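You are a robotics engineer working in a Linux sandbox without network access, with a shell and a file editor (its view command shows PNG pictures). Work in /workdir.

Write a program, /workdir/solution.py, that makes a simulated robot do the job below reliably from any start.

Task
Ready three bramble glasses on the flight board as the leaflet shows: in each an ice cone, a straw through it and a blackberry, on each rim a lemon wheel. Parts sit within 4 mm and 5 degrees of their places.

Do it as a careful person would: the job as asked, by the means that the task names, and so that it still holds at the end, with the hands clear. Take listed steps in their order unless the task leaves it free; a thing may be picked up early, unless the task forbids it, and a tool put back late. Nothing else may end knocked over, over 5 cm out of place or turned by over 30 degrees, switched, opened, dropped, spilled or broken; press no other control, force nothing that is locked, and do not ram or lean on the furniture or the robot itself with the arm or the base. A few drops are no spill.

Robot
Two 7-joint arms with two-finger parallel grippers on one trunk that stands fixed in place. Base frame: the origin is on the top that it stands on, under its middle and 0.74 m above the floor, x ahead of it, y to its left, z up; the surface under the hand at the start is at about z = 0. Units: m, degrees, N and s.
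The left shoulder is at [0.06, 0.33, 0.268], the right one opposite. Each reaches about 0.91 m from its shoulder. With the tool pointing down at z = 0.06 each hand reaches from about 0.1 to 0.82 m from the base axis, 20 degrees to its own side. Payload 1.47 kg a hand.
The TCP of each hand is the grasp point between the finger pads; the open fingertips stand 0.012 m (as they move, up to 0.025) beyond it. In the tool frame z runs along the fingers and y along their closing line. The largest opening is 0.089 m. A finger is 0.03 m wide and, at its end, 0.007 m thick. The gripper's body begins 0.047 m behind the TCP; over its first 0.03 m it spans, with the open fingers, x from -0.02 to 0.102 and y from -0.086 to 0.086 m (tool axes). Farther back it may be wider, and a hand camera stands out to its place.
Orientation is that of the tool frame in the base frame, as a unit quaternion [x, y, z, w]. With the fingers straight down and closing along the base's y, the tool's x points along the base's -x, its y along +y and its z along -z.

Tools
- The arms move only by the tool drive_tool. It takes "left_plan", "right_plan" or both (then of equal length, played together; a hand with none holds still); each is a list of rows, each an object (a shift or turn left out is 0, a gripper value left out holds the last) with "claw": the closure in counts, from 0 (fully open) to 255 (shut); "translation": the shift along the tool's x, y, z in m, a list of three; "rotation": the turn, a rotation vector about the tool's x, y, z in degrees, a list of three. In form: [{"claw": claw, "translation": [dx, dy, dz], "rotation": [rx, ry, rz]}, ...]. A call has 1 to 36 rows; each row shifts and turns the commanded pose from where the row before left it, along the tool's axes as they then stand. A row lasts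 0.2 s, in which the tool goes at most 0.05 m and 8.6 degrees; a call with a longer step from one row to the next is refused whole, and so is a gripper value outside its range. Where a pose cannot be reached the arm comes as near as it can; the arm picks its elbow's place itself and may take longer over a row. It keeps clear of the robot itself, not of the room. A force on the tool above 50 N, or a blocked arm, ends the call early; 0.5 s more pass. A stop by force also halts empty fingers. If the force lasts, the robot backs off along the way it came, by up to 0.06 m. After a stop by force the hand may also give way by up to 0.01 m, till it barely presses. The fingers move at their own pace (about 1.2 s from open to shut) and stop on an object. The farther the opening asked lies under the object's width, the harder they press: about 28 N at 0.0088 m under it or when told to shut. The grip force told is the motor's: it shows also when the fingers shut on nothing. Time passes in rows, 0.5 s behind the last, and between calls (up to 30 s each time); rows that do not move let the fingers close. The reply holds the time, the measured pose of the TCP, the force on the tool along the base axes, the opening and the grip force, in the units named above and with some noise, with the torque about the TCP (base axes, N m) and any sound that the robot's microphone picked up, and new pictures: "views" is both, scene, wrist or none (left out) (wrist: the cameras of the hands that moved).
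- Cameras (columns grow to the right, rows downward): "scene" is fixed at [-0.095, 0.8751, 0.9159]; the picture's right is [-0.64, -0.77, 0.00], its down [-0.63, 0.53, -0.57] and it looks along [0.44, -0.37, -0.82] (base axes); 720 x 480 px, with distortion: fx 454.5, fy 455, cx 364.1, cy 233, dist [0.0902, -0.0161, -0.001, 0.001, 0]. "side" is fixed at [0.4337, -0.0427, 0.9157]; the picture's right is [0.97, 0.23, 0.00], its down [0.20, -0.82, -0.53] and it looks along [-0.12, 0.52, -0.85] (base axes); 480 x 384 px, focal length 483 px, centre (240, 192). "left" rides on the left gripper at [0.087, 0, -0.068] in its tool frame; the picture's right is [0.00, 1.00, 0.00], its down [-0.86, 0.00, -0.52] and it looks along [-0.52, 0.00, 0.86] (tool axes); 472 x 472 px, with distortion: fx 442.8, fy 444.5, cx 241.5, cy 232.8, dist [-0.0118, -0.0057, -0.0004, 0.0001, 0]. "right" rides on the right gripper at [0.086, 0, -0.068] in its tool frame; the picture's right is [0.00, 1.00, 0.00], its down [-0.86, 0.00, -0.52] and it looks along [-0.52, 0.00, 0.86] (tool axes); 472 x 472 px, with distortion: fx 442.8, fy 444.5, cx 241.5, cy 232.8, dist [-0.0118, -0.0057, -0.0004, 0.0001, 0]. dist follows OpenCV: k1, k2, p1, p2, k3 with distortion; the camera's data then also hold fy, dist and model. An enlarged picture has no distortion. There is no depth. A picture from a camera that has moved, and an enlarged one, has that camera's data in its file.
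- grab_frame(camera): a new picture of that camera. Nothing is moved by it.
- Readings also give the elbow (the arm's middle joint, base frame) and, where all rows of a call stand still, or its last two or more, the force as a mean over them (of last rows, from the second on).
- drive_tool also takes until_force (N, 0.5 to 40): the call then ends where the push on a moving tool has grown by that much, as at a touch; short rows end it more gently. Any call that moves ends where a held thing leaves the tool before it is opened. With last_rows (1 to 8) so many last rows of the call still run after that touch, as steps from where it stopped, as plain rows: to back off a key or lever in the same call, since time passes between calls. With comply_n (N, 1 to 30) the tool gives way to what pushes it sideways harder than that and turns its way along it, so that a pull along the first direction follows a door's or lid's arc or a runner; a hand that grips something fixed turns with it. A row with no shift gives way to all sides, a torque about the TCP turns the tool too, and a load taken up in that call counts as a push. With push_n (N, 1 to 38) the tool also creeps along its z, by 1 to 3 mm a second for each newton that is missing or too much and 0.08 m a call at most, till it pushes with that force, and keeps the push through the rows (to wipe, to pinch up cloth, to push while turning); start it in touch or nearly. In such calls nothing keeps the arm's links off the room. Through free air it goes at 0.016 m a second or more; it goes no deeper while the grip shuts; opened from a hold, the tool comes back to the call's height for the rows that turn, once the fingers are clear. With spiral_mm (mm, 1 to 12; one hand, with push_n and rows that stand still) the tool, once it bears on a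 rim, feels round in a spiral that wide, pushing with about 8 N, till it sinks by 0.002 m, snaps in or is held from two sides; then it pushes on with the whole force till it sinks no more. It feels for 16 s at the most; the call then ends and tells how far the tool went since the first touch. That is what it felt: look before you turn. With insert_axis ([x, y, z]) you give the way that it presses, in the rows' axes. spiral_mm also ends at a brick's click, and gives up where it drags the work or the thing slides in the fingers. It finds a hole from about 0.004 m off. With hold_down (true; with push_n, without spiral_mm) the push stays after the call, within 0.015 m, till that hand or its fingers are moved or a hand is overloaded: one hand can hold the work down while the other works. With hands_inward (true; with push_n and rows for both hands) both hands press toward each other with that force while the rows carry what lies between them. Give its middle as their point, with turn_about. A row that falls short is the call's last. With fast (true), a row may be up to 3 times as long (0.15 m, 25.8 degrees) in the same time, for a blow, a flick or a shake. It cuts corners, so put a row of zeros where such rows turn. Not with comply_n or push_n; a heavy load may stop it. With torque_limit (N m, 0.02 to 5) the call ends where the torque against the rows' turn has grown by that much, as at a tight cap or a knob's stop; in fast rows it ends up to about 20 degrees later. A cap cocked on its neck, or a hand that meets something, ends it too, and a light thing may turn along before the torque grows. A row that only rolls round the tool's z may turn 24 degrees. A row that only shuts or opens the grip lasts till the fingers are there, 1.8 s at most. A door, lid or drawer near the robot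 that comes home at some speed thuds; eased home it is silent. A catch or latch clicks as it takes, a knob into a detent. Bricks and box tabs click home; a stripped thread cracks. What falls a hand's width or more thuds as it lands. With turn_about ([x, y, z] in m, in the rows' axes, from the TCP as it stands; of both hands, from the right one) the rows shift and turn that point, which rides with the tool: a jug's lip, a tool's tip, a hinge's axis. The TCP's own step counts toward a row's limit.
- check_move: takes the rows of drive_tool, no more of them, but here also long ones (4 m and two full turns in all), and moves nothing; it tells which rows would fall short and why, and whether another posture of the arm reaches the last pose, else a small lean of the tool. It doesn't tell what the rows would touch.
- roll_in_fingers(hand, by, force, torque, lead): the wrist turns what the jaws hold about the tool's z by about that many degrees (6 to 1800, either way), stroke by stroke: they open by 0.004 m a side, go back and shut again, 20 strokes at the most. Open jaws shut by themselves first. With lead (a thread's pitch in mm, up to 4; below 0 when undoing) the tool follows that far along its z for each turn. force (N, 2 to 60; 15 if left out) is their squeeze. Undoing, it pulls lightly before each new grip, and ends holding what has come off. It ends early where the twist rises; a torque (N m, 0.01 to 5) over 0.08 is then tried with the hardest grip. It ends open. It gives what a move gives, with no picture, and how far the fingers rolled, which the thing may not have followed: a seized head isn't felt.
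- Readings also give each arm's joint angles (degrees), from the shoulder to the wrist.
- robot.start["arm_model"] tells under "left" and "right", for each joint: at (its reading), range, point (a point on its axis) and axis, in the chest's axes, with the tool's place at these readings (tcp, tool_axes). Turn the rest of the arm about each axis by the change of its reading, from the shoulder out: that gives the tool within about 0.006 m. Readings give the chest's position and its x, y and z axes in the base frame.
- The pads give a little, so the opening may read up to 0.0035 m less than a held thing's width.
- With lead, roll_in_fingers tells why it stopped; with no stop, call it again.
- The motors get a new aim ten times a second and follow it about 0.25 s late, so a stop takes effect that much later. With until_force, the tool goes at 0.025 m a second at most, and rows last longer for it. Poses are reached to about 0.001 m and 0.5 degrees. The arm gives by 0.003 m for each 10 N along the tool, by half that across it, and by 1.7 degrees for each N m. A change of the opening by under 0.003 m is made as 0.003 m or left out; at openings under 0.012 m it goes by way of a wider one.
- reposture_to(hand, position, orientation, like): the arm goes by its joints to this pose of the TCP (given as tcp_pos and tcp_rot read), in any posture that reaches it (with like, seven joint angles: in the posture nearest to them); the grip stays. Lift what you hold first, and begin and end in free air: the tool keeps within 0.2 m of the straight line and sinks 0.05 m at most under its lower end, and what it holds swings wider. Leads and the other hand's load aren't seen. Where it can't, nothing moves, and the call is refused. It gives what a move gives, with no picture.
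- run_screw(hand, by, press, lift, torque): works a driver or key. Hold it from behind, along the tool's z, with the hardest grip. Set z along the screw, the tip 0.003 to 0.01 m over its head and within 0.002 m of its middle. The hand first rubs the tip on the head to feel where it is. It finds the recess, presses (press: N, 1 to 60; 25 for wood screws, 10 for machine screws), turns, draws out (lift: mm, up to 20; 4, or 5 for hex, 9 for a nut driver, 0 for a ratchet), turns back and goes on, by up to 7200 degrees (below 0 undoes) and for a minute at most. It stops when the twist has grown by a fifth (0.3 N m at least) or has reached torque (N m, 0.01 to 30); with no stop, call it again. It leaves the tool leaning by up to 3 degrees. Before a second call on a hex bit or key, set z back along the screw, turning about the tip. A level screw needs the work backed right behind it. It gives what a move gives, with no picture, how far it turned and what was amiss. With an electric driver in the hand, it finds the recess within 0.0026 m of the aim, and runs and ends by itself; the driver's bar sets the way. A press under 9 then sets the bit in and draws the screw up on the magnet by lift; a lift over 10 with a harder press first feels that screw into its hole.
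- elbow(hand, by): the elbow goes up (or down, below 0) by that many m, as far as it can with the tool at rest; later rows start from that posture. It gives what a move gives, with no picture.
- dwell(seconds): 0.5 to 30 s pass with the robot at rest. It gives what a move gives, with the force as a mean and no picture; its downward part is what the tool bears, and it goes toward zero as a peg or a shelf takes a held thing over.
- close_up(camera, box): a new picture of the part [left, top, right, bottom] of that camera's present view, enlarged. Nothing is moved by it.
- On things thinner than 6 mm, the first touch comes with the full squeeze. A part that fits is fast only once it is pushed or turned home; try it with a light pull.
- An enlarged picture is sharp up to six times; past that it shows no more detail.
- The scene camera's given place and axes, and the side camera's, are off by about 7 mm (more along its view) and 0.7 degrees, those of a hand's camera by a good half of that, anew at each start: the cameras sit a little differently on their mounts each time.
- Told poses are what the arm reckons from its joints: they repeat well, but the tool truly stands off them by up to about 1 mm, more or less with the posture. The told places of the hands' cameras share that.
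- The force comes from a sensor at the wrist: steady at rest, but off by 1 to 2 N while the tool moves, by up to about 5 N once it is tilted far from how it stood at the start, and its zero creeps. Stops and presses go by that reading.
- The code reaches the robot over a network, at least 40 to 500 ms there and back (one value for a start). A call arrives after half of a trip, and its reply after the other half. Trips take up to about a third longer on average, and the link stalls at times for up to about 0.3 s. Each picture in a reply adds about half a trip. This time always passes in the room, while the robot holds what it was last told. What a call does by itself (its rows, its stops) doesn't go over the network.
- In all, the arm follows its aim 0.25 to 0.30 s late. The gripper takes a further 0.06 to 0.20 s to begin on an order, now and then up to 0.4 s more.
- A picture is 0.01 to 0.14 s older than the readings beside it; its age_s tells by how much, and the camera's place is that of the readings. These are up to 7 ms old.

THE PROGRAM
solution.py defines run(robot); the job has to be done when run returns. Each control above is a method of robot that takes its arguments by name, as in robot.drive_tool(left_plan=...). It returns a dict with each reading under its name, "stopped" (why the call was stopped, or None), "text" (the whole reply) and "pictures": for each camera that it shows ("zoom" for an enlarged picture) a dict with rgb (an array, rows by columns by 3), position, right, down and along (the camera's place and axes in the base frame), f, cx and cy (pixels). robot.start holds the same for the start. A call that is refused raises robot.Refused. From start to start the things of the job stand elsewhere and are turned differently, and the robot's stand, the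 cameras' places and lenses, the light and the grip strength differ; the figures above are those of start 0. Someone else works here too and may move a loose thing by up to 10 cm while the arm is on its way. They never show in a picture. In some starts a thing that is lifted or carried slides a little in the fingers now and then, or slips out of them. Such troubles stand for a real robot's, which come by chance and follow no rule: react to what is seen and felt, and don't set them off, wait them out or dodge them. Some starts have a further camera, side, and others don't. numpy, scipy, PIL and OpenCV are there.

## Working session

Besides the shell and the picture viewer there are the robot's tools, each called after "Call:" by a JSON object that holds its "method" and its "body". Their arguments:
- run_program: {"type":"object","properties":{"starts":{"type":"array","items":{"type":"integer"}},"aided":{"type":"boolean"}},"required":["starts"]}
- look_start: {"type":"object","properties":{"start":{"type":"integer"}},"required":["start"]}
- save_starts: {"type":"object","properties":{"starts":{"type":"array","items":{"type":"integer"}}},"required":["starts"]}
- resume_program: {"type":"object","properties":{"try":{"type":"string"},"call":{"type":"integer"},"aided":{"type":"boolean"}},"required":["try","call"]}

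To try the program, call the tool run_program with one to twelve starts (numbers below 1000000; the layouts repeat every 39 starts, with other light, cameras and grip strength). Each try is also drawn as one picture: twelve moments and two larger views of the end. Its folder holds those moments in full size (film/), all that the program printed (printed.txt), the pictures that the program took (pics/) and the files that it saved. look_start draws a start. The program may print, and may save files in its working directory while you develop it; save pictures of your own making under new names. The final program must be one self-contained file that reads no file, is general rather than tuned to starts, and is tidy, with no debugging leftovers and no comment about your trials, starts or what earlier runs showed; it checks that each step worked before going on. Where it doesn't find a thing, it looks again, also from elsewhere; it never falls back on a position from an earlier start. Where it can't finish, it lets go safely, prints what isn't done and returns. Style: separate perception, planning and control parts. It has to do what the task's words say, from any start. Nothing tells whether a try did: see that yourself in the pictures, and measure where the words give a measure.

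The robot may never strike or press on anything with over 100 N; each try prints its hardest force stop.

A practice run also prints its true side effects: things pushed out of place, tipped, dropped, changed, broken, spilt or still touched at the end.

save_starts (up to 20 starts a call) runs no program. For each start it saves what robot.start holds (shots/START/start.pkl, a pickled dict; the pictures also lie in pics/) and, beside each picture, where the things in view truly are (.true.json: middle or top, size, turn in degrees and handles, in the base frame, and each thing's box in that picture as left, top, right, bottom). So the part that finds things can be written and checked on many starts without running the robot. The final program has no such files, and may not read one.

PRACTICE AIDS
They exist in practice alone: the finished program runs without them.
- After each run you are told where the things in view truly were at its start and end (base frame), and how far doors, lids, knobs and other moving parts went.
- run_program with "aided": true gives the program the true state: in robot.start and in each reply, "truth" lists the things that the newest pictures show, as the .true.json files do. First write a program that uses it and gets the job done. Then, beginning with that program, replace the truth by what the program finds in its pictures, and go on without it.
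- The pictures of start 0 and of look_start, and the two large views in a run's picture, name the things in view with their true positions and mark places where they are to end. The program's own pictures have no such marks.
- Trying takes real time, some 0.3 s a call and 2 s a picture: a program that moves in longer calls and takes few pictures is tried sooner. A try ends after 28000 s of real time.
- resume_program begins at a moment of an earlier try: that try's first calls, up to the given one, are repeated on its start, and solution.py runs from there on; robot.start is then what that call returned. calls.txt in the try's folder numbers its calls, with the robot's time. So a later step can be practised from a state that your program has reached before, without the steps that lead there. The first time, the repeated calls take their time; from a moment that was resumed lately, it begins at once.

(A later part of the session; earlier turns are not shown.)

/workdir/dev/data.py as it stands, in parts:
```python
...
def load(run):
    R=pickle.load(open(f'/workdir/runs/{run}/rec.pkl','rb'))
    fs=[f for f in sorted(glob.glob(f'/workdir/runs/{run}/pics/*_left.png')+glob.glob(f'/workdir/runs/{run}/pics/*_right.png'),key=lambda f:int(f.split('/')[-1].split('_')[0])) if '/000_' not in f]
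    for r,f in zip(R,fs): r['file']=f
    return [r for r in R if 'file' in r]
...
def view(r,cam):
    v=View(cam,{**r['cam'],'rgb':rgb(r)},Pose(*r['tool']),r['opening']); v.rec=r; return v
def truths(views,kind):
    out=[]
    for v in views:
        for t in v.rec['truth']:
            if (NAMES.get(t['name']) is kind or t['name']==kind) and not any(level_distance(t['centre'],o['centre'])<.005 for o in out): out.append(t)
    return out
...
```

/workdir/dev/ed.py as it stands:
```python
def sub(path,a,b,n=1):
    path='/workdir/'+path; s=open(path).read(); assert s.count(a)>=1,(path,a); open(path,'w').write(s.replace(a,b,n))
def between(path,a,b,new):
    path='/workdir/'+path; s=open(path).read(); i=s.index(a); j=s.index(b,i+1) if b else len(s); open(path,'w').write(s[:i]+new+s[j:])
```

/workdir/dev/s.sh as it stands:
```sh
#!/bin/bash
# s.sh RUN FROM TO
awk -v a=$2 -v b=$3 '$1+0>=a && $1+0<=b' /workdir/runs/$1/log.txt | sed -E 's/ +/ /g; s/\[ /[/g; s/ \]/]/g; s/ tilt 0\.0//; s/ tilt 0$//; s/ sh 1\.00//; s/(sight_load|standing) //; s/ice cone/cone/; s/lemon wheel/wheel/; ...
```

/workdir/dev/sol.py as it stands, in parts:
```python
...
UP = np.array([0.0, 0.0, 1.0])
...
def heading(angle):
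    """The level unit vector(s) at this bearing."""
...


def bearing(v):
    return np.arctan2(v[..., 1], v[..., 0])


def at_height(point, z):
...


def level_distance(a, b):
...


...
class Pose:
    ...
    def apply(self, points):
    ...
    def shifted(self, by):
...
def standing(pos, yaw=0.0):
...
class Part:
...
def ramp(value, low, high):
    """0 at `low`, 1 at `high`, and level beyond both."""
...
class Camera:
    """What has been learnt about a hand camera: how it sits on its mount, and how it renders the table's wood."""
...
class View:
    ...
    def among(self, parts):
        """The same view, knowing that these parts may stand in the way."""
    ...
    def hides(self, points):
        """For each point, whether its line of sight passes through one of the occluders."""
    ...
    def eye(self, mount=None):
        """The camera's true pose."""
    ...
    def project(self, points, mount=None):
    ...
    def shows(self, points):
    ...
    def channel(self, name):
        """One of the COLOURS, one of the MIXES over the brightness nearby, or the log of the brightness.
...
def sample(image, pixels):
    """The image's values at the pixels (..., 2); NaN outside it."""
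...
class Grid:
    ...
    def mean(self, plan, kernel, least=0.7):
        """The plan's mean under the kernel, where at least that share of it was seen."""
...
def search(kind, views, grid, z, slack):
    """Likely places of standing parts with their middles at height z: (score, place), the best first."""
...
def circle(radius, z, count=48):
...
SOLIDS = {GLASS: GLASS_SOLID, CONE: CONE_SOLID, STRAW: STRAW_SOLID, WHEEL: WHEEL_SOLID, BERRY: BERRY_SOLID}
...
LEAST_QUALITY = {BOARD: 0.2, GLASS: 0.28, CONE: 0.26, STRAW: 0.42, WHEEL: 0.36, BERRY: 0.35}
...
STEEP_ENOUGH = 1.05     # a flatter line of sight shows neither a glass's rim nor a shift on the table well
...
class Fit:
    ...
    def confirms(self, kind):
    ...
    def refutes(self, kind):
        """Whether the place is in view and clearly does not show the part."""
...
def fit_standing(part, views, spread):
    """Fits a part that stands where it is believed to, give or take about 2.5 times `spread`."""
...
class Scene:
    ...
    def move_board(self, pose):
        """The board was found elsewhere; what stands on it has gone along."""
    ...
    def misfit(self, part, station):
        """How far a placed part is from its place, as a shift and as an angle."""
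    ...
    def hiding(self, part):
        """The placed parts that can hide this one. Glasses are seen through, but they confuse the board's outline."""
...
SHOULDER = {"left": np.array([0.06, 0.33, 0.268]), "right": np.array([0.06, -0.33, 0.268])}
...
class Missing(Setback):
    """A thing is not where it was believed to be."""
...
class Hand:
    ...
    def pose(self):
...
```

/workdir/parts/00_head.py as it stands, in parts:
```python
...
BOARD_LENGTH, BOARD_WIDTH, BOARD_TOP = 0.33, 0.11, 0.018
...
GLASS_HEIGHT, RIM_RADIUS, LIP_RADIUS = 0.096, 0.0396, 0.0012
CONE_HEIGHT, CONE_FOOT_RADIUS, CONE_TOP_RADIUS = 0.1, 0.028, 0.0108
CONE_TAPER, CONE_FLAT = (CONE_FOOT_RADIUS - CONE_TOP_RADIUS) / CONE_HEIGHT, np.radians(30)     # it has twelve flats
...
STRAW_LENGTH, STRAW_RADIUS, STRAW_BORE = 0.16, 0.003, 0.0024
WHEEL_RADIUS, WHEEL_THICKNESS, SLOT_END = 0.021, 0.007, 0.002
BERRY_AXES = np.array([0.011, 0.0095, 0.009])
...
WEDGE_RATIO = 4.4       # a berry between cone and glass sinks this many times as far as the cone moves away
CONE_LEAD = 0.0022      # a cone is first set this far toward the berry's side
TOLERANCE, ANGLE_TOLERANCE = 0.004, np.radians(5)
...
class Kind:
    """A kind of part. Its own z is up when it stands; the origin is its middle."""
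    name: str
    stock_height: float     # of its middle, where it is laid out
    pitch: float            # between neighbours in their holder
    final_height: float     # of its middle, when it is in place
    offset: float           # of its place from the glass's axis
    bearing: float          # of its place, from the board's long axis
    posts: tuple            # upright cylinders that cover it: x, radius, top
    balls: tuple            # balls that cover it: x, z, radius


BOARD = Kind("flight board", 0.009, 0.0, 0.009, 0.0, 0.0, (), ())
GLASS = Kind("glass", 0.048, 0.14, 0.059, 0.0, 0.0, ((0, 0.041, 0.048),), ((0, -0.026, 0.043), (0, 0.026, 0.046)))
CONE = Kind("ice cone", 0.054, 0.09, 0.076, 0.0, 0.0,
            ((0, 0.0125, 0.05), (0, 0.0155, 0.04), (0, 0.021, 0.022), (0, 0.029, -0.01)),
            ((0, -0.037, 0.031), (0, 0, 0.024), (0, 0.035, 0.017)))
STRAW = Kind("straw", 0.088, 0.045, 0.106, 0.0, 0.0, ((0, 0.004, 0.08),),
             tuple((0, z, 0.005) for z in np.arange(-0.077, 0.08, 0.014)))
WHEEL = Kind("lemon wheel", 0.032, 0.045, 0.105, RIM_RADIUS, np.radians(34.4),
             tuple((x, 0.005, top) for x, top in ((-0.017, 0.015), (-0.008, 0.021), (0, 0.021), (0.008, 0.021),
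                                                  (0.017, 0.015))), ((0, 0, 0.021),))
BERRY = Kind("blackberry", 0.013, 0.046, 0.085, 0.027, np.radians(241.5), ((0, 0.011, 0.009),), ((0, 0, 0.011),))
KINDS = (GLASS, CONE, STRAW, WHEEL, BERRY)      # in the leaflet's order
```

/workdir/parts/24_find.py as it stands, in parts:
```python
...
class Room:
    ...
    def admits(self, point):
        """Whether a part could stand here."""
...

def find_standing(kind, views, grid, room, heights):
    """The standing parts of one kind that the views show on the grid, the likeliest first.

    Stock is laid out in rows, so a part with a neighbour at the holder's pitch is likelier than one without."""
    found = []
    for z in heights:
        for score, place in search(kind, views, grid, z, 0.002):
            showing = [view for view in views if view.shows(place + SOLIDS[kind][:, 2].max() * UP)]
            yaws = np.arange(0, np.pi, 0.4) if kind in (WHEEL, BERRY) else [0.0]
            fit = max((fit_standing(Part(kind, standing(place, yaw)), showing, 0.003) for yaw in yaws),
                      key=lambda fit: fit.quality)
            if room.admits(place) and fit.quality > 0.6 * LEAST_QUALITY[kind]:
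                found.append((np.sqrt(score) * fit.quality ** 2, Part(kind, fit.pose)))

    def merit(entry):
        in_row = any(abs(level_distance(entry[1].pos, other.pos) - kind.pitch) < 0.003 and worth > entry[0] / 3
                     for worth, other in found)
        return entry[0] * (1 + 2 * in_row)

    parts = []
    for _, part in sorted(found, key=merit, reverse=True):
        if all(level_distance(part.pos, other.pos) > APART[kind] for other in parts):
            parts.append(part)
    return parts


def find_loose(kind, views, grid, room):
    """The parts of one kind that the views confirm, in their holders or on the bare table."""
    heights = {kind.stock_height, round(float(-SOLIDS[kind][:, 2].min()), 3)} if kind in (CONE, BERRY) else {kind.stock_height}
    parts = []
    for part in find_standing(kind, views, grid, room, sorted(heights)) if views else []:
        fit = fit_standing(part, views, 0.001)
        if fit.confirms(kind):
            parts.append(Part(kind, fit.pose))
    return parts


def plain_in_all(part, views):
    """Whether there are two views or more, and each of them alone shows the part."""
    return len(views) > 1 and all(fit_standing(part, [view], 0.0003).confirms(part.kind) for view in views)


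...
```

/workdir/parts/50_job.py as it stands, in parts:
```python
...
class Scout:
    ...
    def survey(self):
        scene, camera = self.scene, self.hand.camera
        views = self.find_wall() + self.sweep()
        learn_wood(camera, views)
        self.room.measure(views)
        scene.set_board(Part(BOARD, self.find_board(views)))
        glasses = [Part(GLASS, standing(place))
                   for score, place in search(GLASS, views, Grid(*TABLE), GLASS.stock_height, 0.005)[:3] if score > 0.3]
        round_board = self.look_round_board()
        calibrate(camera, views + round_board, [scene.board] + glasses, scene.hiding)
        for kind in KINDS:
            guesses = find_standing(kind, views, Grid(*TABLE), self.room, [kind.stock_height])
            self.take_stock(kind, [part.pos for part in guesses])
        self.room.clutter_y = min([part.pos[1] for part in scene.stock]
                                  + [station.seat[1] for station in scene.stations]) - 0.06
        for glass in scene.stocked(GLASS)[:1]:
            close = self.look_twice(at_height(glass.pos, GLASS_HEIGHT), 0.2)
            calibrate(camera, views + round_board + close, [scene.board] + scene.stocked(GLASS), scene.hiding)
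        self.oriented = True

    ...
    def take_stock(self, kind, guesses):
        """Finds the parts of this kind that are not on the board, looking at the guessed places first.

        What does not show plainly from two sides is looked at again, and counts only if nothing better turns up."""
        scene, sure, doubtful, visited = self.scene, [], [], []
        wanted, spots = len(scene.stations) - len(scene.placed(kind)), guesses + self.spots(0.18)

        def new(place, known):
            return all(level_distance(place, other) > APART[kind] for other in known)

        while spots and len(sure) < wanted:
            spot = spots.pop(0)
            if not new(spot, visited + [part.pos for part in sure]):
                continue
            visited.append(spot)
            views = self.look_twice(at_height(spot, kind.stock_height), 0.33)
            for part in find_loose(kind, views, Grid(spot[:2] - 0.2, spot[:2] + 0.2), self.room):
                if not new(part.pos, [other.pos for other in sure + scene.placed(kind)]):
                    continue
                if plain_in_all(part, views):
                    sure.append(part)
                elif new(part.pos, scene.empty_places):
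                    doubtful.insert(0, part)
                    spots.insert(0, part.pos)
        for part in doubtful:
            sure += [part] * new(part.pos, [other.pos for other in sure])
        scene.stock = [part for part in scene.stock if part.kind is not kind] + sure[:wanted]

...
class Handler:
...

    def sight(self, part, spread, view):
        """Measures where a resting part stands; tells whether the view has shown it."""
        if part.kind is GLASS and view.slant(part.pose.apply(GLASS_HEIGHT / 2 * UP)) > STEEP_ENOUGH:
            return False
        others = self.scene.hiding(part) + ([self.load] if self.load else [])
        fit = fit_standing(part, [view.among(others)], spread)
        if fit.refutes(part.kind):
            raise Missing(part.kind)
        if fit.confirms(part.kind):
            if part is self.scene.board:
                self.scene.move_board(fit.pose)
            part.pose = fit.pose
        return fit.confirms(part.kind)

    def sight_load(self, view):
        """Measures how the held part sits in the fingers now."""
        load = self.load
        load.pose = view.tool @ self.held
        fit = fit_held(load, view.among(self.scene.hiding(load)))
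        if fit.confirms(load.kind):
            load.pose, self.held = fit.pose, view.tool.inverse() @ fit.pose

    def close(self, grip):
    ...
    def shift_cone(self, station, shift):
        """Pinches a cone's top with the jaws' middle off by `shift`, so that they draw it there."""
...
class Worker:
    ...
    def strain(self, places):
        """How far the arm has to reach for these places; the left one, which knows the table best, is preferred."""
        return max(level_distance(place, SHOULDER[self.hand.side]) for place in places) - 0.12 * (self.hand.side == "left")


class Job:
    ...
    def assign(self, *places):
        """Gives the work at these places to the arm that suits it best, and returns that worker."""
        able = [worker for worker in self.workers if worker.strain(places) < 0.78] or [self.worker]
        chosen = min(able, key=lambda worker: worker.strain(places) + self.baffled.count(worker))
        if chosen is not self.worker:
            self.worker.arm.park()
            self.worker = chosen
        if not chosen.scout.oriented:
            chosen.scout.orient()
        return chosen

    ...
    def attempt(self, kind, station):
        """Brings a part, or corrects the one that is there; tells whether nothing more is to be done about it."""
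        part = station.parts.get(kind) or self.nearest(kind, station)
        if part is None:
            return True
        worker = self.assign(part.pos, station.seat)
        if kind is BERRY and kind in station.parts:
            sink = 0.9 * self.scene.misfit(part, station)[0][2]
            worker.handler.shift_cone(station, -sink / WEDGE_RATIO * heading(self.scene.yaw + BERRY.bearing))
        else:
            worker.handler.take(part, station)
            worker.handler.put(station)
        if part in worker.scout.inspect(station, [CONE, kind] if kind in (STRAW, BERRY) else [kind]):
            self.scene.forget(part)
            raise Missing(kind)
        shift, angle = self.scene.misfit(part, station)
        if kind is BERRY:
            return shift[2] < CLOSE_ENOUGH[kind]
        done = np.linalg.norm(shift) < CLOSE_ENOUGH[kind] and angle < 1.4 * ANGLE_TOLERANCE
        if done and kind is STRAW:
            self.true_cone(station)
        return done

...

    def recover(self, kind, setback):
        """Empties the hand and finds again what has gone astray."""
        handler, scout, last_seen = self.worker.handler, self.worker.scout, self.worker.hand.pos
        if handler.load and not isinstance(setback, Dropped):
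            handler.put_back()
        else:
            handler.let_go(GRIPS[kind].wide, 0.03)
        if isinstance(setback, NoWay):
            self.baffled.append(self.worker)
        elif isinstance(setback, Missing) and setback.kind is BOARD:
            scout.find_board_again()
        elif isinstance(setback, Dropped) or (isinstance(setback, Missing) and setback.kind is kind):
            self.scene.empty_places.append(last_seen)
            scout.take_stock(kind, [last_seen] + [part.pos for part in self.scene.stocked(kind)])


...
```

Call:
{"method": "run_program", "body": {"starts": [15,11,4,26], "aided": true}}

```text
start 15: the program ran to its end; ended at 1664 s after 1115 calls; force stops 0; side effects: none; picture: runs/049_start15/film.png
truly, at the start (base frame, m): flight board middle [0.287, 0.066, 0.009], turned -96.0 degrees; serving glass middle [0.118, 0.153, 0.048], turned -101.0 degrees; ice cone middle [0.188, -0.171, 0.054], turned -91.0 degrees; purple straw middle [0.35, -0.301, 0.088], turned -97.0 degrees; garnish blackberry middle [0.41, 0.036, 0.013], turned -10.0 degrees; lemon wheel middle [0.415, 0.201, 0.032], turned -7.0 degrees; serving glass middle [0.221, 0.326, 0.048], turned 87.0 degrees; ice cone middle [0.278, -0.173, 0.054], turned -21.0 degrees; purple straw middle [0.394, -0.306, 0.088], turned -97.0 degrees; garnish blackberry middle [0.41, -0.01, 0.013], turned -1.0 degrees; lemon wheel middle [0.41, 0.156, 0.032], turned -7.0 degrees; serving glass middle [0.467, 0.372, 0.048], turned -26.0 degrees; ice cone middle [0.368, -0.174, 0.054], turned 49.0 degrees; purple straw middle [0.439, -0.311, 0.088], turned -97.0 degrees; garnish blackberry middle [0.41, -0.056, 0.013], turned 8.0 degrees; lemon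 wheel middle [0.405, 0.112, 0.032], turned -7.0 degrees
truly, at the end (base frame, m): flight board middle [0.287, 0.066, 0.009], turned -96.0 degrees; serving glass middle [0.288, 0.067, 0.059], turned -107.0 degrees; ice cone middle [0.276, -0.042, 0.076], turned -50.0 degrees; purple straw middle [0.298, 0.174, 0.106], turned -38.0 degrees; garnish blackberry middle [0.277, 0.189, 0.084], turned 60.0 degrees; lemon wheel middle [0.295, -0.076, 0.105], turned -61.0 degrees; serving glass middle [0.299, 0.174, 0.059], turned 50.0 degrees; ice cone middle [0.298, 0.173, 0.076], turned 11.0 degrees; purple straw middle [0.286, 0.068, 0.106], turned 36.0 degrees; garnish blackberry middle [0.266, 0.082, 0.087], turned 57.0 degrees; lemon wheel middle [0.318, 0.14, 0.105], turned -61.0 degrees; serving glass middle [0.276, -0.042, 0.059], turned -47.0 degrees; ice cone middle [0.287, 0.067, 0.076], turned 71.0 degrees; purple straw middle [0.276, -0.041, 0.106], turned -64.0 degrees; garnish blackberry middle [0.254, -0.028, 0.084], turned 54.0 degrees; lemon wheel middle [0.307, 0.033, 0.105], turned -61.0 degrees

start 11: the program ran to its end; ended at 1387 s after 993 calls; force stops 0; side effects: none; picture: runs/049_start11/film.png
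truly, at the start (base frame, m): flight board middle [0.326, 0.033, 0.009], turned 92.0 degrees; serving glass middle [0.099, 0.211, 0.048], turned 16.0 degrees; ice cone middle [0.28, -0.205, 0.054], turned -93.0 degrees; purple straw middle [0.233, -0.345, 0.088], turned -105.0 degrees; garnish blackberry middle [0.453, -0.01, 0.013], turned -5.0 degrees; lemon wheel middle [0.445, 0.189, 0.032], turned -8.0 degrees; serving glass middle [0.485, 0.289, 0.048], turned 101.0 degrees; ice cone middle [0.37, -0.21, 0.054], turned -23.0 degrees; purple straw middle [0.277, -0.356, 0.088], turned -105.0 degrees; garnish blackberry middle [0.457, -0.055, 0.013], turned 4.0 degrees; lemon wheel middle [0.438, 0.144, 0.032], turned -8.0 degrees; serving glass middle [0.245, 0.382, 0.048], turned 18.0 degrees; ice cone middle [0.46, -0.214, 0.054], turned 47.0 degrees; purple straw middle [0.32, -0.368, 0.088], turned -105.0 degrees; garnish blackberry middle [0.461, -0.101, 0.013], turned 13.0 degrees; lemon wheel middle [0.432, 0.099, 0.032], turned -8.0 degrees
truly, at the end (base frame, m): flight board middle [0.326, 0.033, 0.009], turned 92.0 degrees; serving glass middle [0.326, 0.033, 0.059], turned -12.0 degrees; ice cone middle [0.323, 0.144, 0.076], turned -11.0 degrees; purple straw middle [0.323, 0.144, 0.106], turned 18.0 degrees; garnish blackberry middle [0.3, 0.156, 0.087], turned -115.0 degrees; lemon wheel middle [0.352, -0.107, 0.105], turned -53.0 degrees; serving glass middle [0.324, 0.143, 0.059], turned 76.0 degrees; ice cone middle [0.326, 0.034, 0.076], turned 17.0 degrees; purple straw middle [0.325, 0.034, 0.106], turned -103.0 degrees; garnish blackberry middle [0.303, 0.046, 0.085], turned 66.0 degrees; lemon wheel middle [0.347, 0.112, 0.105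], turned -53.0 degrees; serving glass middle [0.329, -0.076, 0.059], turned -54.0 degrees; ice cone middle [0.329, -0.076, 0.076], turned 78.0 degrees; purple straw middle [0.328, -0.075, 0.106], turned -73.0 degrees; garnish blackberry middle [0.303, -0.066, 0.085], turned 68.0 degrees; lemon wheel middle [0.35, 0.002, 0.105], turned -54.0 degrees

start 4: the program ran to its end; ended at 1245 s after 1066 calls; force stops 0; side effects: none; picture: runs/049_start4/film.png
truly, at the start (base frame, m): flight board middle [0.169, 0.519, 0.009], turned -162.0 degrees; serving glass middle [0.188, 0.879, 0.048], turned -179.0 degrees; ice cone middle [0.226, 0.24, 0.054], turned -93.0 degrees; purple straw middle [0.141, 0.104, 0.088], turned -106.0 degrees; garnish blackberry middle [0.401, 0.458, 0.013], turned -5.0 degrees; lemon wheel middle [0.408, 0.645, 0.032], turned 2.0 degrees; serving glass middle [0.338, 0.745, 0.048], turned -42.0 degrees; ice cone middle [0.316, 0.235, 0.054], turned -23.0 degrees; purple straw middle [0.184, 0.091, 0.088], turned -106.0 degrees; garnish blackberry middle [0.406, 0.412, 0.013], turned 4.0 degrees; lemon wheel middle [0.41, 0.6, 0.032], turned 2.0 degrees; serving glass middle [0.392, 0.874, 0.048], turned 80.0 degrees; ice cone middle [0.406, 0.231, 0.054], turned 47.0 degrees; purple straw middle [0.227, 0.078, 0.088], turned -106.0 degrees; garnish blackberry middle [0.41, 0.366, 0.013], turned 13.0 degrees; lemon wheel middle [0.412, 0.555, 0.032], turned 2.0 degrees
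truly, at the end (base frame, m): flight board middle [0.169, 0.519, 0.009], turned -162.0 degrees; serving glass middle [0.167, 0.52, 0.059], turned -130.0 degrees; ice cone middle [0.064, 0.487, 0.076], turned 4.0 degrees; purple straw middle [0.064, 0.489, 0.106], turned -56.0 degrees; garnish blackberry middle [0.059, 0.46, 0.081], turned -12.0 degrees; lemon wheel middle [0.297, 0.585, 0.105], turned -127.0 degrees; serving glass middle [0.064, 0.486, 0.059], turned -32.0 degrees; ice cone middle [0.167, 0.519, 0.076], turned 35.0 degrees; purple straw middle [0.168, 0.518, 0.106], turned -42.0 degrees; garnish blackberry middle [0.164, 0.492, 0.086], turned -7.0 degrees; lemon wheel middle [0.19, 0.551, 0.105], turned 51.0 degrees; serving glass middle [0.275, 0.553, 0.059], turned 98.0 degrees; ice cone middle [0.275, 0.552, 0.076], turned 96.0 degrees; purple straw middle [0.275, 0.551, 0.106], turned -43.0 degrees; garnish blackberry middle [0.27, 0.527, 0.087], turned -5.0 degrees; lemon wheel middle [0.087, 0.517, 0.105], turned 53.0 degrees

start 26: the program ran to its end; ended at 1335 s after 1164 calls; force stops 0; side effects: none; picture: runs/049_start26/film.png
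truly, at the start (base frame, m): flight board middle [0.208, 0.095, 0.009], turned 119.0 degrees; serving glass middle [0.468, 0.408, 0.048], turned 141.0 degrees; ice cone middle [0.291, -0.201, 0.054], turned -90.0 degrees; purple straw middle [0.293, -0.305, 0.088], turned -121.0 degrees; garnish blackberry middle [0.411, -0.009, 0.013], turned 22.0 degrees; lemon wheel middle [0.394, 0.165, 0.032], turned -3.0 degrees; serving glass middle [0.411, 0.268, 0.048], turned -49.0 degrees; ice cone middle [0.381, -0.201, 0.054], turned -20.0 degrees; purple straw middle [0.332, -0.328, 0.088], turned -121.0 degrees; garnish blackberry middle [0.436, -0.048, 0.013], turned 31.0 degrees; lemon wheel middle [0.392, 0.121, 0.032], turned -3.0 degrees; serving glass middle [0.215, 0.411, 0.048], turned 116.0 degrees; ice cone middle [0.471, -0.202, 0.054], turned 50.0 degrees; purple straw middle [0.371, -0.352, 0.088], turned -121.0 degrees; garnish blackberry middle [0.46, -0.087, 0.013], turned 40.0 degrees; lemon wheel middle [0.389, 0.076, 0.032], turned -3.0 degrees
truly, at the end (base frame, m): flight board middle [0.208, 0.095, 0.009], turned 119.0 degrees; serving glass middle [0.262, -0.003, 0.059], turned 123.0 degrees; ice cone middle [0.155, 0.192, 0.076], turned 47.0 degrees; purple straw middle [0.155, 0.192, 0.106], turned 29.0 degrees; garnish blackberry middle [0.13, 0.191, 0.094], turned 89.0 degrees; lemon wheel middle [0.191, 0.174, 0.105], turned -23.0 degrees; serving glass middle [0.208, 0.094, 0.059], turned -33.0 degrees; ice cone middle [0.208, 0.094, 0.076], turned -13.0 degrees; purple straw middle [0.207, 0.094, 0.106], turned -92.0 degrees; garnish blackberry middle [0.18, 0.093, 0.083], turned 88.0 degrees; lemon wheel middle [0.297, -0.021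, 0.105], turned -26.0 degrees; serving glass middle [0.157, 0.192, 0.059], turned 54.0 degrees; ice cone middle [0.262, -0.002, 0.076], turned 105.0 degrees; purple straw middle [0.261, -0.002, 0.106], turned -76.0 degrees; garnish blackberry middle [0.235, -0.004, 0.083], turned -91.0 degrees; lemon wheel middle [0.243, 0.077, 0.105], turned -26.0 degrees
```

```bash
cd /workdir && dev/l.sh 049; grep -h -E "flat |ORIENT|park" runs/049_start15/log.txt runs/049_start26/log.txt | sed -E 's/ +/ /g' | cut -c1-110
```

```text
## 049_start11
391 straw 1: redo[-0.1 -0.3 -0.5] 0 ice cone [0.6 0.5 -0.5] 0
502 straw -1: redo[-0.5 0.3 -0.6] 0 ice cone [0.3 -0.1 -0.8] 0
end t=1386 cpu 76
## 049_start15
79 glass 1: <90 take a glass n/f> <105 TRUE glass ['[118 153 48] 0', '[191 261 48] 0', '[467 372 48] 0']>
425 straw 1: redo[-0.4 0.8 -0.8] 0 ice cone [-0.6 -0.2 0.] 0
498 straw 0: redo[-1. 1.3 -1.1] 0 ice cone [0. -0.1 -0.3] 0
564 straw -1: redo[0.7 0.9 -0.4] 0 ice cone [0.1 0.3 0.2] 0
971 blackberry -1: redo[-0.1 0.3 -0.1] 0 blackberry [0. -1.4 -0.8] 15
end t=1662 cpu 83
## 049_start26
104 glass 0: <115 take a glass n/f> <125 TRUE glass ['[468 408 48] 0', '[411 268 48] 0', '[156 192 59] 0', '[485 240 48] 0']>
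165 glass -1: <183 DROPPED drive_tool stopped in row 6 (left hand): the held t > <183 take Dropped the part has slipped out of the fingers> <189 TRUE glass ['[468 408 48] 0', '[208 94 59] 0', '[156 192 59] 0', '[469 408 48] 0', '[471 409 48] 0']>
373 ice cone -1: <412 DROPPED drive_tool stopped in row 5 (right hand): the held [> <412 take Dropped the part has slipped out of the fingers> <418 TRUE ice cone ['[155 191 76] 0', '[205 94 76] 0', '[471 -202 54] 0', '[473 -201 54] 0']>
478 straw 1: <479 take NoWay the arm finds no way there> <481 TRUE straw ['[293 -305 88] 0', '[332 -328 88] 0', '[371 -352 88] 0']> redo[1.2 0.5 -0.7] 1 ice cone [0.1 -0.3 -0.4] 0
588 straw -1: redo[-1. 0.6 -0.4] 0 ice cone [-0.3 0.5 -0.3] 0
778 blackberry 1: <886 put a blackberry does not go into its place> <896 TRUE blackberry ['[126 193 123] 15', '[436 -48 13] 0', '[460 -87 13] 0', '[126 193 170] 15', '[126 192 123] 15> redo[-1.4 -0.4 -0.3] 0 blackberry [0.7 -1.5 8.8] 45 redo[-1.4 -0.4 -0.3] 0 blackberry [0.6 -1.4 8.2] 45 redo[-1.3 -0.4 -0.3] 0 blackberry [0.7 -1.5 8.3] 45
end t=1334 cpu 83
FINAL blackberry [2 0 9] 100/-2 [-1 -2 -2] 35/-3 [1 -3 -2] 19/-2
## 049_start4
197 ice cone -1: <236 DROPPED drive_tool stopped in row 6 (left hand): the held t > <236 take Dropped the part has slipped out of the fingers> <246 TRUE ice cone ['[226 240 54] 0', '[316 235 54] 0', '[406 231 54] 0', '[231 239 54] 0']> redo[-0.3 -0.4 -0.7] 0
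372 ice cone 0: <383 take a ice cone n/f> <389 TRUE ice cone ['[63 484 76] 0', '[316 235 54] 0', '[406 231 54] 0', '[285 238 54] 0']>
509 straw -1: redo[-1.5 -0.2 -0.6] 1 ice cone [-0.3 -0. -0.5] 0
571 straw 0: redo[0.7 1. -0.5] 0 ice cone [0.2 -0.4 -0.2] 0
end t=1244 cpu 79
FINAL straw [0 4 0] 0 [-1 -1 0] 0 [1 -2 0] 0
FINAL blackberry [0 2 -4] 26/-1 [0 0 1] 29/4 [1 1 2] 30/6
 2 park right [ 137.6 -618.8 367.4]
 263 flat -5.5 lean 0 [29.5, 28.91, 28.88, 29.71, 29.74, 29.54]
 290 travel cost 3.5 park
 290 park left [331.8 456.9 368. ]
 305 ORIENT right [-0. -0.4 -7.2 -8. -6.8 4.9]
 339 flat 4.0 lean 0 [29.91, 29.92, 29.54, 29.02, 29.18, 29.74]
 399 flat -15.0 lean 15 [29.14, 29.78, 30.04, 30.01, 29.71, 29.04]
 625 park right [ 138.6 -619.7 368.2]
 2 park right [ 139.4 -619.8 368. ]
 264 flat 13.0 lean 15 [29.64, 30.04, 29.91, 30.01, 29.71, 29.04]
 296 travel cost 3.9 park
 296 park left [355.4 382.1 367.7]
 312 ORIENT right [ 4. -2.4 0.2 0.8 1.8 0.3]
 346 flat -6.0 lean 15 [29.25, 29.14, 29.11, 29.47, 29.85, 29.91]
 407 flat 5.5 lean 0 [29.68, 29.64, 29.61, 29.04, 29.04, 29.32]
 452 flat 5.5 lean 0 [29.75, 29.68, 29.58, 29.04, 29.05, 29.4]
 483 park right [ 136.7 -619.7 367.9]
 550 travel cost 3.8 park
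 550 park left [355.6 382.6 367.8]
 654 park right [ 137.5 -618.6 368. ]
```

```bash
cd /workdir && dev/s.sh 049_start26 778 1000 150 | grep -v "sight_load\| held " | head -70
```

```text
 778 v161 inspect freely glass q 0.64 sh 0.72 moved [0.6 -0.5 0.6] ERR [0.7 0.6 0.6]
 778 v161 inspect freely wheel q 0.40 moved [-0. -0.9 0.8] tilt 0.3 ERR [0.5 0.5 0.8] tilt 3 yaw -0
 778 MISFIT wheel [-0.6 -0.4 0.2] 0 
 778 == berry 1 t=884
 781 travel cost 5.0 take
 785 v162 take berry q 0.53 moved [-0. -0.2 0.] ERR [1.2 0.5 0.] tilt 0 yaw -4
 789 v163 take berry q 0.65 moved [-0.7 0.9 0.] ERR [0.5 1.4 0.] tilt 0 yaw 1
 793 feel False [0.4 -0.3 -0.1] [0.4 0. 0.7] lean 30
 850 closed 22.4 mm 1.3 N lean 30 t=984
 851 v164 take gripped berry q 0.39 sh 0.70 moved [0.9 0.4 0.] ERR [0.4 0.8 0.] tilt 0 yaw 1
 857 v166 put glass q 0.41 sh 0.43 moved [-4.6 -0. 0.] ERR [-3.9 0.5 0.]
 865 feel True [0.4 -0.1 11.3] [0.3 -0.3 3.6] lean 45
 867 v168 put glass q 0.40 sh 0.40 moved [-0.5 0.2 0.] ERR [-4.4 0.7 0.]
 875 feel True [-0.5 -0.5 11.1] [0.3 0.1 3.8] lean 45
 877 v170 put glass q 0.41 sh 0.38 moved [0.1 0.2 0.] ERR [-4.3 0.8 0.]
 885 feel True [-0.9 0.2 11.] [0.2 -0.5 2.4] lean 45
 886 SETBACK in put Setback a berry does not go into its place
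 894 feel True [-0.2 1.5 2.3] [0.3 0.2 1.8] lean 30
 896 TRUE berry ['[126 193 123] 15', '[436 -48 13] 0', '[460 -87 13] 0', '[126 193 170] 15', '[126 192 123] 15', '[123 192 170] 15', '[412 -8 103] 0']
 899 travel cost 6.5 take
 903 v173 take berry q 0.53 moved [0.6 0.2 0.] ERR [1.1 -0.3 0.] tilt 0 yaw -4
 907 v174 take berry q 0.52 moved [-0.4 -0.1 0.] ERR [0.7 -0.4 0.] tilt 0 yaw -11
 911 feel False [-0.2 -0.5 -0.1] [0.6 0.1 0.7] lean -0
 916 closed 22.8 mm 0.8 N lean -0 t=1049
 917 v175 take gripped berry q 0.52 sh 0.79 moved [0.6 0.8 0.] ERR [1.4 0.4 0.] tilt 0 yaw -11
 922 travel cost 6.3 put
 923 v177 put glass q 0.44 sh 0.32 moved [2.7 0.2 0.] ERR [-1.6 1. 0.]
 931 feel False [-0.2 -0.1 0.2] [0.3 -0.2 0.9] lean 45
 932 fine 0.06 [0.8 -0.1 0.1]
 940 v180 inspect freely glass q 0.69 sh 0.81 moved [2.5 -0.4 0.8] ERR [0.9 0.6 0.8]
 940 v180 inspect freely cone q 0.54 sh 0.79 moved [0.6 0. 1.] ERR [0.4 0.3 0.5]
 940 v180 inspect freely berry q 0.69 sh 0.85 moved [3.1 -1.6 10.2] tilt 45.0 ERR [0.5 0.1 0.2] tilt 99 yaw -3
 940 MISFIT cone [-1.6 -0.3 -0.3] 0 berry [0.6 -1.2 9.4] 45 
 940 SHIFT [1.9 0. -0.] skews [-0.2 -0.3]
 944 v181 shift_cone cone q 0.58 sh 0.68 moved [0.4 -0.3 0.] ERR [0.7 0.1 -0.3]
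 948 v182 shift_cone cone q 0.48 sh 0.82 moved [-0.6 0.9 0.] ERR [0.1 0.9 -0.3]
 949 feel True [0.2 -0.6 2.8] [0.5 0.2 0.9] lean 15
 957 v184 inspect freely glass q 0.69 sh 0.84 moved [0. 0.1 0.6] ERR [0.9 0.7 0.6]
 957 v184 inspect freely cone q 0.53 sh 0.77 moved [0.4 -0.6 0.7] ERR [0.5 0.3 0.4]
 957 v184 inspect freely berry q 0.68 sh 0.85 moved [0.1 -0.1 0.1] tilt 45.0 ERR [0.6 0. -0.6] tilt 100 yaw -4
 957 MISFIT cone [-1.4 -0.4 -0.2] 0 berry [0.7 -1.4 8.8] 45 
 957 SHIFT [1.8 0. -0.] skews [-0.2 -0.3]
 961 v185 shift_cone cone q 0.57 sh 0.67 moved [0.1 0.4 0.] ERR [0.6 0.7 -0.2]
 965 v186 shift_cone cone q 0.49 sh 0.82 moved [0.1 0.3 0.] ERR [0.7 1. -0.2]
 966 feel True [-1.1 -0.2 1.8] [0.2 0.1 1.5] lean 15
 974 v188 inspect freely glass q 0.69 sh 0.83 moved [-0.2 -0.4 0.8] ERR [-0.3 0.3 0.8]
 974 v188 inspect freely cone q 0.53 sh 0.78 moved [-0.4 -1.1 0.7] ERR [0.4 -0.1 0.5]
 974 v188 inspect freely berry q 0.68 sh 0.85 moved [-0.2 -0.5 0.8] tilt 45.0 ERR [0.4 -0.5 -0.4] tilt 100 yaw -3
 974 MISFIT cone [-1.4 -0.4 -0.3] 0 berry [0.7 -1.5 8.8] 45 
 974 SHIFT [1.8 0. -0.] skews [-0.2 -0.3]
 978 v189 shift_cone cone q 0.58 sh 0.67 moved [0.1 0.8 0.] ERR [0.5 0.7 -0.3]
 982 v190 shift_cone cone q 0.49 sh 0.82 moved [0.3 -0.1 0.] ERR [0.7 0.6 -0.3]
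 983 feel True [-0.2 0.9 2.4] [0.4 0.2 1.4] lean 15
 991 v192 inspect freely glass q 0.67 sh 0.83 moved [0.1 0.3 0.4] ERR [-0.2 0.6 0.4]
 991 v192 inspect freely cone q 0.53 sh 0.78 moved [-0.3 -0.4 0.4] ERR [0.4 0.2 0.1]
 991 v192 inspect freely berry q 0.65 sh 0.85 moved [-0. 0.4 -0.2] tilt 45.0 ERR [0.4 -0.1 -0.4] tilt 100 yaw -4
 991 MISFIT cone [-1.4 -0.4 -0.3] 0 berry [0.6 -1.4 8.2] 45 
 991 SHIFT [1.7 0. -0.] skews [-0.2 -0.3]
 995 v193 shift_cone cone q 0.58 sh 0.67 moved [0.2 0.4 0.] ERR [0.6 0.6 -0.3]
 999 v194 shift_cone cone q 0.50 sh 0.83 moved [-0.1 -0.3 0.] ERR [0.5 0.3 -0.3]
1000 feel True [-0.1 0.7 2.] [0.7 0.2 1.1] lean 15
```

```bash
cd /workdir && grep -E "FINAL|MISFIT|SHIFT|==|fine" runs/049_start4/log.txt | sed -E 's/ +/ /g; s/\[ /[/g' | cut -c1-120 | sed -n '14,70p'
```

```text
 509 == straw -1 t=605
 550 MISFIT ice cone [-0.9 0.8 -0.3] 0 straw [-0.7 0.2 -0.7] 0 
 550 SHIFT [0.9 -0.8 -0. ] skews [-0.2 -0.4 -0.3 -0.2]
 560 fine -0.03 [0.5 0.6 0. ]
 571 MISFIT straw [-1.5 -0.2 -0.6] 1 ice cone [-0.3 -0. -0.5] 0 
 571 == straw 0 t=675
 614 MISFIT ice cone [0.3 -0.7 0.1] 0 straw [0.3 1.1 -0.2] 0 
 614 SHIFT [-0.3 0.7 -0. ] skews [-0.2 -0.4 -0.3 -0.2 -0.1]
 630 fine -0.09 [0.6 0.2 -0.6]
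 640 MISFIT straw [0.7 1. -0.5] 0 ice cone [0.2 -0.4 -0.2] 0 
 640 == straw 1 t=752
 682 MISFIT ice cone [0.4 -0.2 0. ] 0 straw [0.2 -0. -0.3] 1 
 682 == lemon wheel -1 t=803
 727 MISFIT lemon wheel [-1.2 -0.6 0.2] 1 
 727 == lemon wheel 0 t=852
 768 MISFIT lemon wheel [-1.1 -0.7 0.1] 2 
 768 == lemon wheel 1 t=896
 808 MISFIT lemon wheel [-1.5 0.5 -0.2] 1 
 808 == blackberry -1 t=941
 867 fine 0.08 [-0.1 -0.7 0.5]
 877 MISFIT ice cone [-0.4 0.6 0.8] 0 blackberry [0.4 0.4 -1.9] 15 
 877 == blackberry 0 t=1014
 924 fine -0.13 [0.1 -0.2 -0.2]
 932 MISFIT ice cone [-0.2 -2.2 -0.2] 0 blackberry [1.3 -0.6 7.1] 15 
 932 SHIFT [0.3 1.4 -0. ] skews [-0.2 -0.4 -0.3 -0.2 -0.1 -0.2]
 947 fine -0.12 [0.5 0. 0.1]
 959 MISFIT ice cone [0. -0.7 -0.2] 0 blackberry [1.2 -0.3 0.7] 15 
 959 == blackberry 1 t=1113
1032 fine -0.02 [0.1 0.4 0.8]
1038 MISFIT ice cone [0.1 -2.1 0. ] 0 blackberry [1.1 -0.4 4.3] 15 
1038 SHIFT [0.2 0.9 -0. ] skews [-0.2 -0.4 -0.3 -0.2 -0.1 -0.2 -0.2]
1051 fine 0.08 [0.2 -0.1 0.8]
1063 MISFIT ice cone [0.2 -1.2 -0.3] 0 blackberry [1. 0.1 0.5] 15 
1066 FINAL glass [0 1 0] 0 [-2 1 0] 0 [1 0 0] 0
1066 FINAL ice cone [0 2 0] 0 [-2 0 0] 0 [1 -1 0] 0
1066 FINAL straw [0 4 0] 0 [-1 -1 0] 0 [1 -2 0] 0
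1066 FINAL lemon wheel [-2 1 0] 3/1 [-3 1 0] 3/-1 [-1 1 0] 3/1
1066 FINAL blackberry [0 2 -4] 26/-1 [0 0 1] 29/4 [1 1 2] 30/6
```

```bash
cd /workdir && dev/s.sh 049_start4 808 877 150 | head -24; grep -h -E " put standing (glass|ice cone)" runs/049_*/log.txt | sed -E 's/.*ERR //; s/tilt.*//' | tr -d '[]' | awk '{e=sqrt($1*$1+$2*$2); n++; s+=e*e; if(e>2) b++} END{print n, sqrt(s/n), b}'
```

```text
 808 v160 inspect freely glass q 0.70 sh 0.79 moved [-0. 0.2 0.1] ERR [-0.5 0.5 0.1]
 808 v160 inspect freely wheel q 0.40 moved [-1.6 0.8 -0.1] tilt 0.6 ERR [0.1 0.5 -0.1] tilt 3 yaw -1
 808 MISFIT wheel [-1.5 0.5 -0.2] 1 
 808 == berry -1 t=941
 812 travel cost 5.2 take
 816 v161 take berry q 0.54 moved [0.1 -5.6 0.] ERR [0.3 -4.3 -4.] tilt 0 yaw 2
 820 v162 take berry q 0.43 moved [-0.1 -2.3 0.] ERR [0.3 -6.7 -4.] tilt 0 yaw 4
 824 feel True [0. -0.3 1.9] [1.2 0. 1.6] lean 30
 829 closed 22.3 mm 1.2 N lean 30 t=963
 830 v163 take gripped berry q 0.11 sh 0.80 UNC moved [0.7 -0. 0.] ERR [0.9 -6.7 -4.] tilt 0 yaw 2
 832 v164 held berry q 0.10 sh 0.81 UNC moved [-1.5 0. -0.] tilt 0.1 ERR [-1.1 -6.8 -4.6] tilt 0 yaw 2
 836 v165 held berry q 0.46 sh 0.40 moved [-0.4 0.1 1.1] tilt 15.2 ERR [-1.3 -6.8 -0.8] tilt 15 yaw 2
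 836 v165 put glass q 0.45 sh 0.44 moved [-0.6 -3.9 0.] ERR [-0.9 -3. 0.]
 840 v166 held berry q 0.34 sh 0.19 UNC moved [-0.4 0.1 -0.] tilt 15.2 ERR [-1.5 -6.6 -1.3] tilt 15 yaw 2
 844 feel True [0.5 0.4 4.7] [1.9 0.4 1.9] lean 44
 846 v167 held berry q 0.53 sh 0.41 moved [0.4 -0.1 0.] tilt 14.7 ERR [-0.8 -6.7 0.6] tilt 13 yaw 1
 846 v167 put glass q 0.39 sh 0.43 moved [-0.1 -1.2 0.] ERR [-1.1 -4.2 0.]
 850 v168 held berry q 0.67 sh 0.17 UNC moved [-0.1 0. 0.1] tilt 15.2 ERR [-0.8 -6.5 -0.3] tilt 13 yaw 1
 854 feel True [-0.1 -0. 7.1] [1.8 0.9 2.4] lean 44
 856 v169 held berry q 0.50 sh 0.39 moved [-0.2 0. -0.7] tilt 14.6 ERR [-1.3 -5.6 -0.1] tilt 13 yaw 1
 856 v169 put glass q 0.40 sh 0.41 moved [0.2 0.6 0.] ERR [-0.9 -3.6 0.]
 860 v170 held berry q 0.68 sh 0.20 UNC moved [0.3 -0.1 0.8] tilt 14.7 ERR [-1.2 -5.9 -0.1] tilt 13 yaw 1
 864 feel False [0.1 -0.1 0.4] [2.1 0.8 2.] lean 45
 867 fine 0.08 [-0.1 -0.7 0.5]
101 1.40691 10
```

```bash
cd /workdir && python3 - <<'P'
import sys; sys.path.insert(0,'dev')
from ed import *
between('parts/24_find.py',"def find_loose(","def plain_in_all(",'''def on_bare_table(part, views):
    """Whether there is wood all round the part's foot, and no tray."""
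    ring = at_height(part.pos, 0) + circle(np.abs(SOLIDS[part.kind][:, 0]).max() + 0.004, 0, 24)
    wood = np.concatenate([sample(view.channel("wood"), view.project(ring))[~view.among([part]).hides(ring)] for view in views])
    return np.mean(wood > 0.5) > 0.7 * np.mean(np.isfinite(wood))


def find_loose(kind, views, grid, room):
    """The standing parts of one kind that the views confirm, in their holders or on the bare table."""
    parts = []
    for part in find_standing(kind, views, grid, room) if views else []:
        if kind in (CONE, BERRY) and on_bare_table(part, views):
            part.pose = standing(at_height(part.pos, -SOLIDS[kind][:, 2].min()), part.pose.yaw)
        fit = fit_standing(part, views, 0.001)
        if fit.confirms(kind):
            parts.append(Part(kind, fit.pose))
    return parts


''')
between('parts/24_find.py',"def find_standing(","    def merit(",'''def find_standing(kind, views, grid, room):
    """The standing parts of one kind that the views show on the grid, the likeliest first.

    Stock is laid out in rows, so a part with a neighbour at the holder's pitch is likelier than one without."""
    found = []
    for score, place in search(kind, views, grid, kind.stock_height, 0.002):
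        showing = [view for view in views if view.shows(place + SOLIDS[kind][:, 2].max() * UP)]
        yaws = np.arange(0, np.pi, 0.4) if kind in (WHEEL, BERRY) else [0.0]
        fit = max((fit_standing(Part(kind, standing(place, yaw)), showing, 0.003) for yaw in yaws),
                  key=lambda fit: fit.quality)
        if room.admits(place) and fit.quality > 0.6 * LEAST_QUALITY[kind]:
            found.append((np.sqrt(score) * fit.quality ** 2, Part(kind, fit.pose)))

''')
J='parts/50_job.py'
sub(J,"self.room, [kind.stock_height])","self.room)")
between(J,"    def sight(self","    def sight_load(",'''    def sight(self, part, spread, view):
        """Measures where a resting part stands; tells whether the view has shown it.

        A flat line of sight tells little of the distance, so a small change of that is not believed."""
        slant = view.slant(part.pose.apply(part.kind.height / 2 * UP))
        if part.kind is GLASS and slant > STEEP_ENOUGH:
            return False
        others = self.scene.hiding(part) + ([self.load] if self.load else [])
        fit = fit_standing(part, [view.among(others)], spread)
        if fit.refutes(part.kind):
            raise Missing(part.kind)
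        if not fit.confirms(part.kind):
            return False
        if part is self.scene.board:
            self.scene.move_board(fit.pose)
        else:
            shift, toward = fit.pose.pos - part.pos, heading(bearing(view.eye().pos - part.pos))
            doubt = ramp(slant, 0.7, 0.95) * (part.kind is not STRAW and np.linalg.norm(shift) < 0.007)
            part.pose = fit.pose.shifted(-doubt * (shift @ toward) * toward)
        return True

''')
H='parts/00_head.py'
sub(H,"    name: str\n","    name: str\n    height: float\n")
sub(H,'Kind("flight board", ','Kind("flight board", BOARD_TOP, ')
sub(H,'GLASS = Kind("glass", 0.048, 0.14, 0.059, 0.0, 0.0, ((0, 0.041, 0.048),), ','GLASS = Kind("glass", GLASS_HEIGHT, 0.048, 0.14, 0.059, 0.0, 0.0, ((0, 0.041, 0.048),),\n             ')
sub(H,'Kind("ice cone", ','Kind("ice cone", CONE_HEIGHT, ')
sub(H,'Kind("straw", ','Kind("straw", STRAW_LENGTH, ')
sub(H,'Kind("lemon wheel", ','Kind("lemon wheel", 2 * WHEEL_RADIUS, ')
sub(H,'Kind("blackberry", 0.013, 0.046, 0.085, 0.027, np.radians(241.5), ','Kind("blackberry", 2 * BERRY_AXES[2], 0.013, 0.046, 0.085, 0.027, np.radians(241.5),\n             ')
sub(H,"CONE_LEAD = 0.0022 ","CONE_LEAD = 0.0023 ")
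sub('parts/24_find.py',"place + SOLIDS[kind][:, 2].max() * UP","place + kind.height / 2 * UP")
sub('parts/24_find.py',"-SOLIDS[kind][:, 2].min()","kind.height / 2")
sub(J,'''        """How far the arm has to reach for these places; the left one, which knows the table best, is preferred."""
        return max(level_distance(place, SHOULDER[self.hand.side]) for place in places) - 0.12 * (self.hand.side == "left")
''','''        """How far the arm has to reach for these places, or how tightly to fold; the left one is preferred."""
        reaches = np.array([level_distance(place, SHOULDER[self.hand.side]) for place in places])
        return max(reaches.max(), min(1.3 - 3 * reaches.min(), 0.82)) - 0.12 * (self.hand.side == "left")
''')
sub(J,'''            sink = 0.9 * self.scene.misfit(part, station)[0][2]
            worker.handler.shift_cone(station, -sink / WEDGE_RATIO * heading(self.scene.yaw + BERRY.bearing))
''','''            self.let_berry_down(station)
''')
sub(J,'''    def recover(self''','''    def let_berry_down(self, station):
        """Draws the cone away from a berry that sits too high; by the next pair of flats, clear of the lemon wheel."""
        gap = 0.95 * self.scene.misfit(station.parts[BERRY], station)[0][2] / WEDGE_RATIO
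        away = heading(self.scene.yaw + BERRY.bearing + np.pi + CONE_FLAT)
        self.worker.handler.shift_cone(station, gap / np.cos(CONE_FLAT) * away)

    def recover(self''')
sub(J,"able = [worker for worker in self.workers if worker.strain(places) < 0.78]","able = [worker for worker in self.workers if worker.strain(places) < 0.76]")
P
python3 dev/build.py dev/debug.py && cat > dev/tbare.py <<'P'
from data import *
for run in sys.argv[1:]:
    R=load(run); cam=Camera(); out=[]
    for i,r in enumerate(R):
        if 'take_stock' in r['tag'] and r['fits']:
            kind=[k for k in KINDS if k.name==r['fits'][0][1]][0]
            if kind not in (CONE,BERRY): continue
            cam.mount=r['mount']; cam.wood=r['wood']
            V=[view(x,cam) for x in R[max(i-1,0):i+1] if 'take_stock' in x['tag']]
            for t in truths(V,kind):
                if t['centre'][2]<.06:
                    part=Part(kind,standing(t['centre']))
                    def share(part):
                        ring = at_height(part.pos, 0) + circle(np.abs(SOLIDS[part.kind][:, 0]).max() + 0.004, 0, 24)
                        wood = np.concatenate([sample(view.channel("wood"), view.project(ring))[~view.among([part]).hides(ring)] for view in V])
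                        return np.mean(wood > 0.5)/max(np.mean(np.isfinite(wood)),1e-6)
                    out.append('%s%d:%.2f'%(kind.name[0],t['centre'][2]*1000,share(part)))
    print(run,*out)
P
cd dev && python3 tbare.py 049_start4 049_start11 049_start15 049_start26 045_start13 038_start5
```

```text
049_start4 i54:0.00 i54:0.00 i54:0.00 b13:0.00 b13:0.00 b13:0.00 i54:0.00 i54:0.00 i54:0.00 i54:0.00 i54:0.00 i54:0.00 i54:0.00 i54:0.00
049_start11 i54:0.00 i54:0.00 i54:0.00 i54:0.00 i54:0.00 i54:0.00 b13:0.00 b13:0.00 b13:0.00
049_start15 i54:0.00 i54:0.00 i54:0.00 i54:0.00 i54:0.00 i54:0.00 b13:0.00 b13:0.00 b13:0.00
049_start26 i54:0.00 i54:0.00 i54:0.00 b13:0.00 b13:0.00 b13:0.00 i54:0.00
045_start13 i54:0.00 i54:0.00 i54:0.00 b13:0.00 b13:0.00 b13:0.00
038_start5 i54:0.00 i54:0.00 i54:0.00 i54:0.00 i54:0.00 i54:0.00 b13:0.00 b13:0.00 b13:0.00 i54:0.00
```

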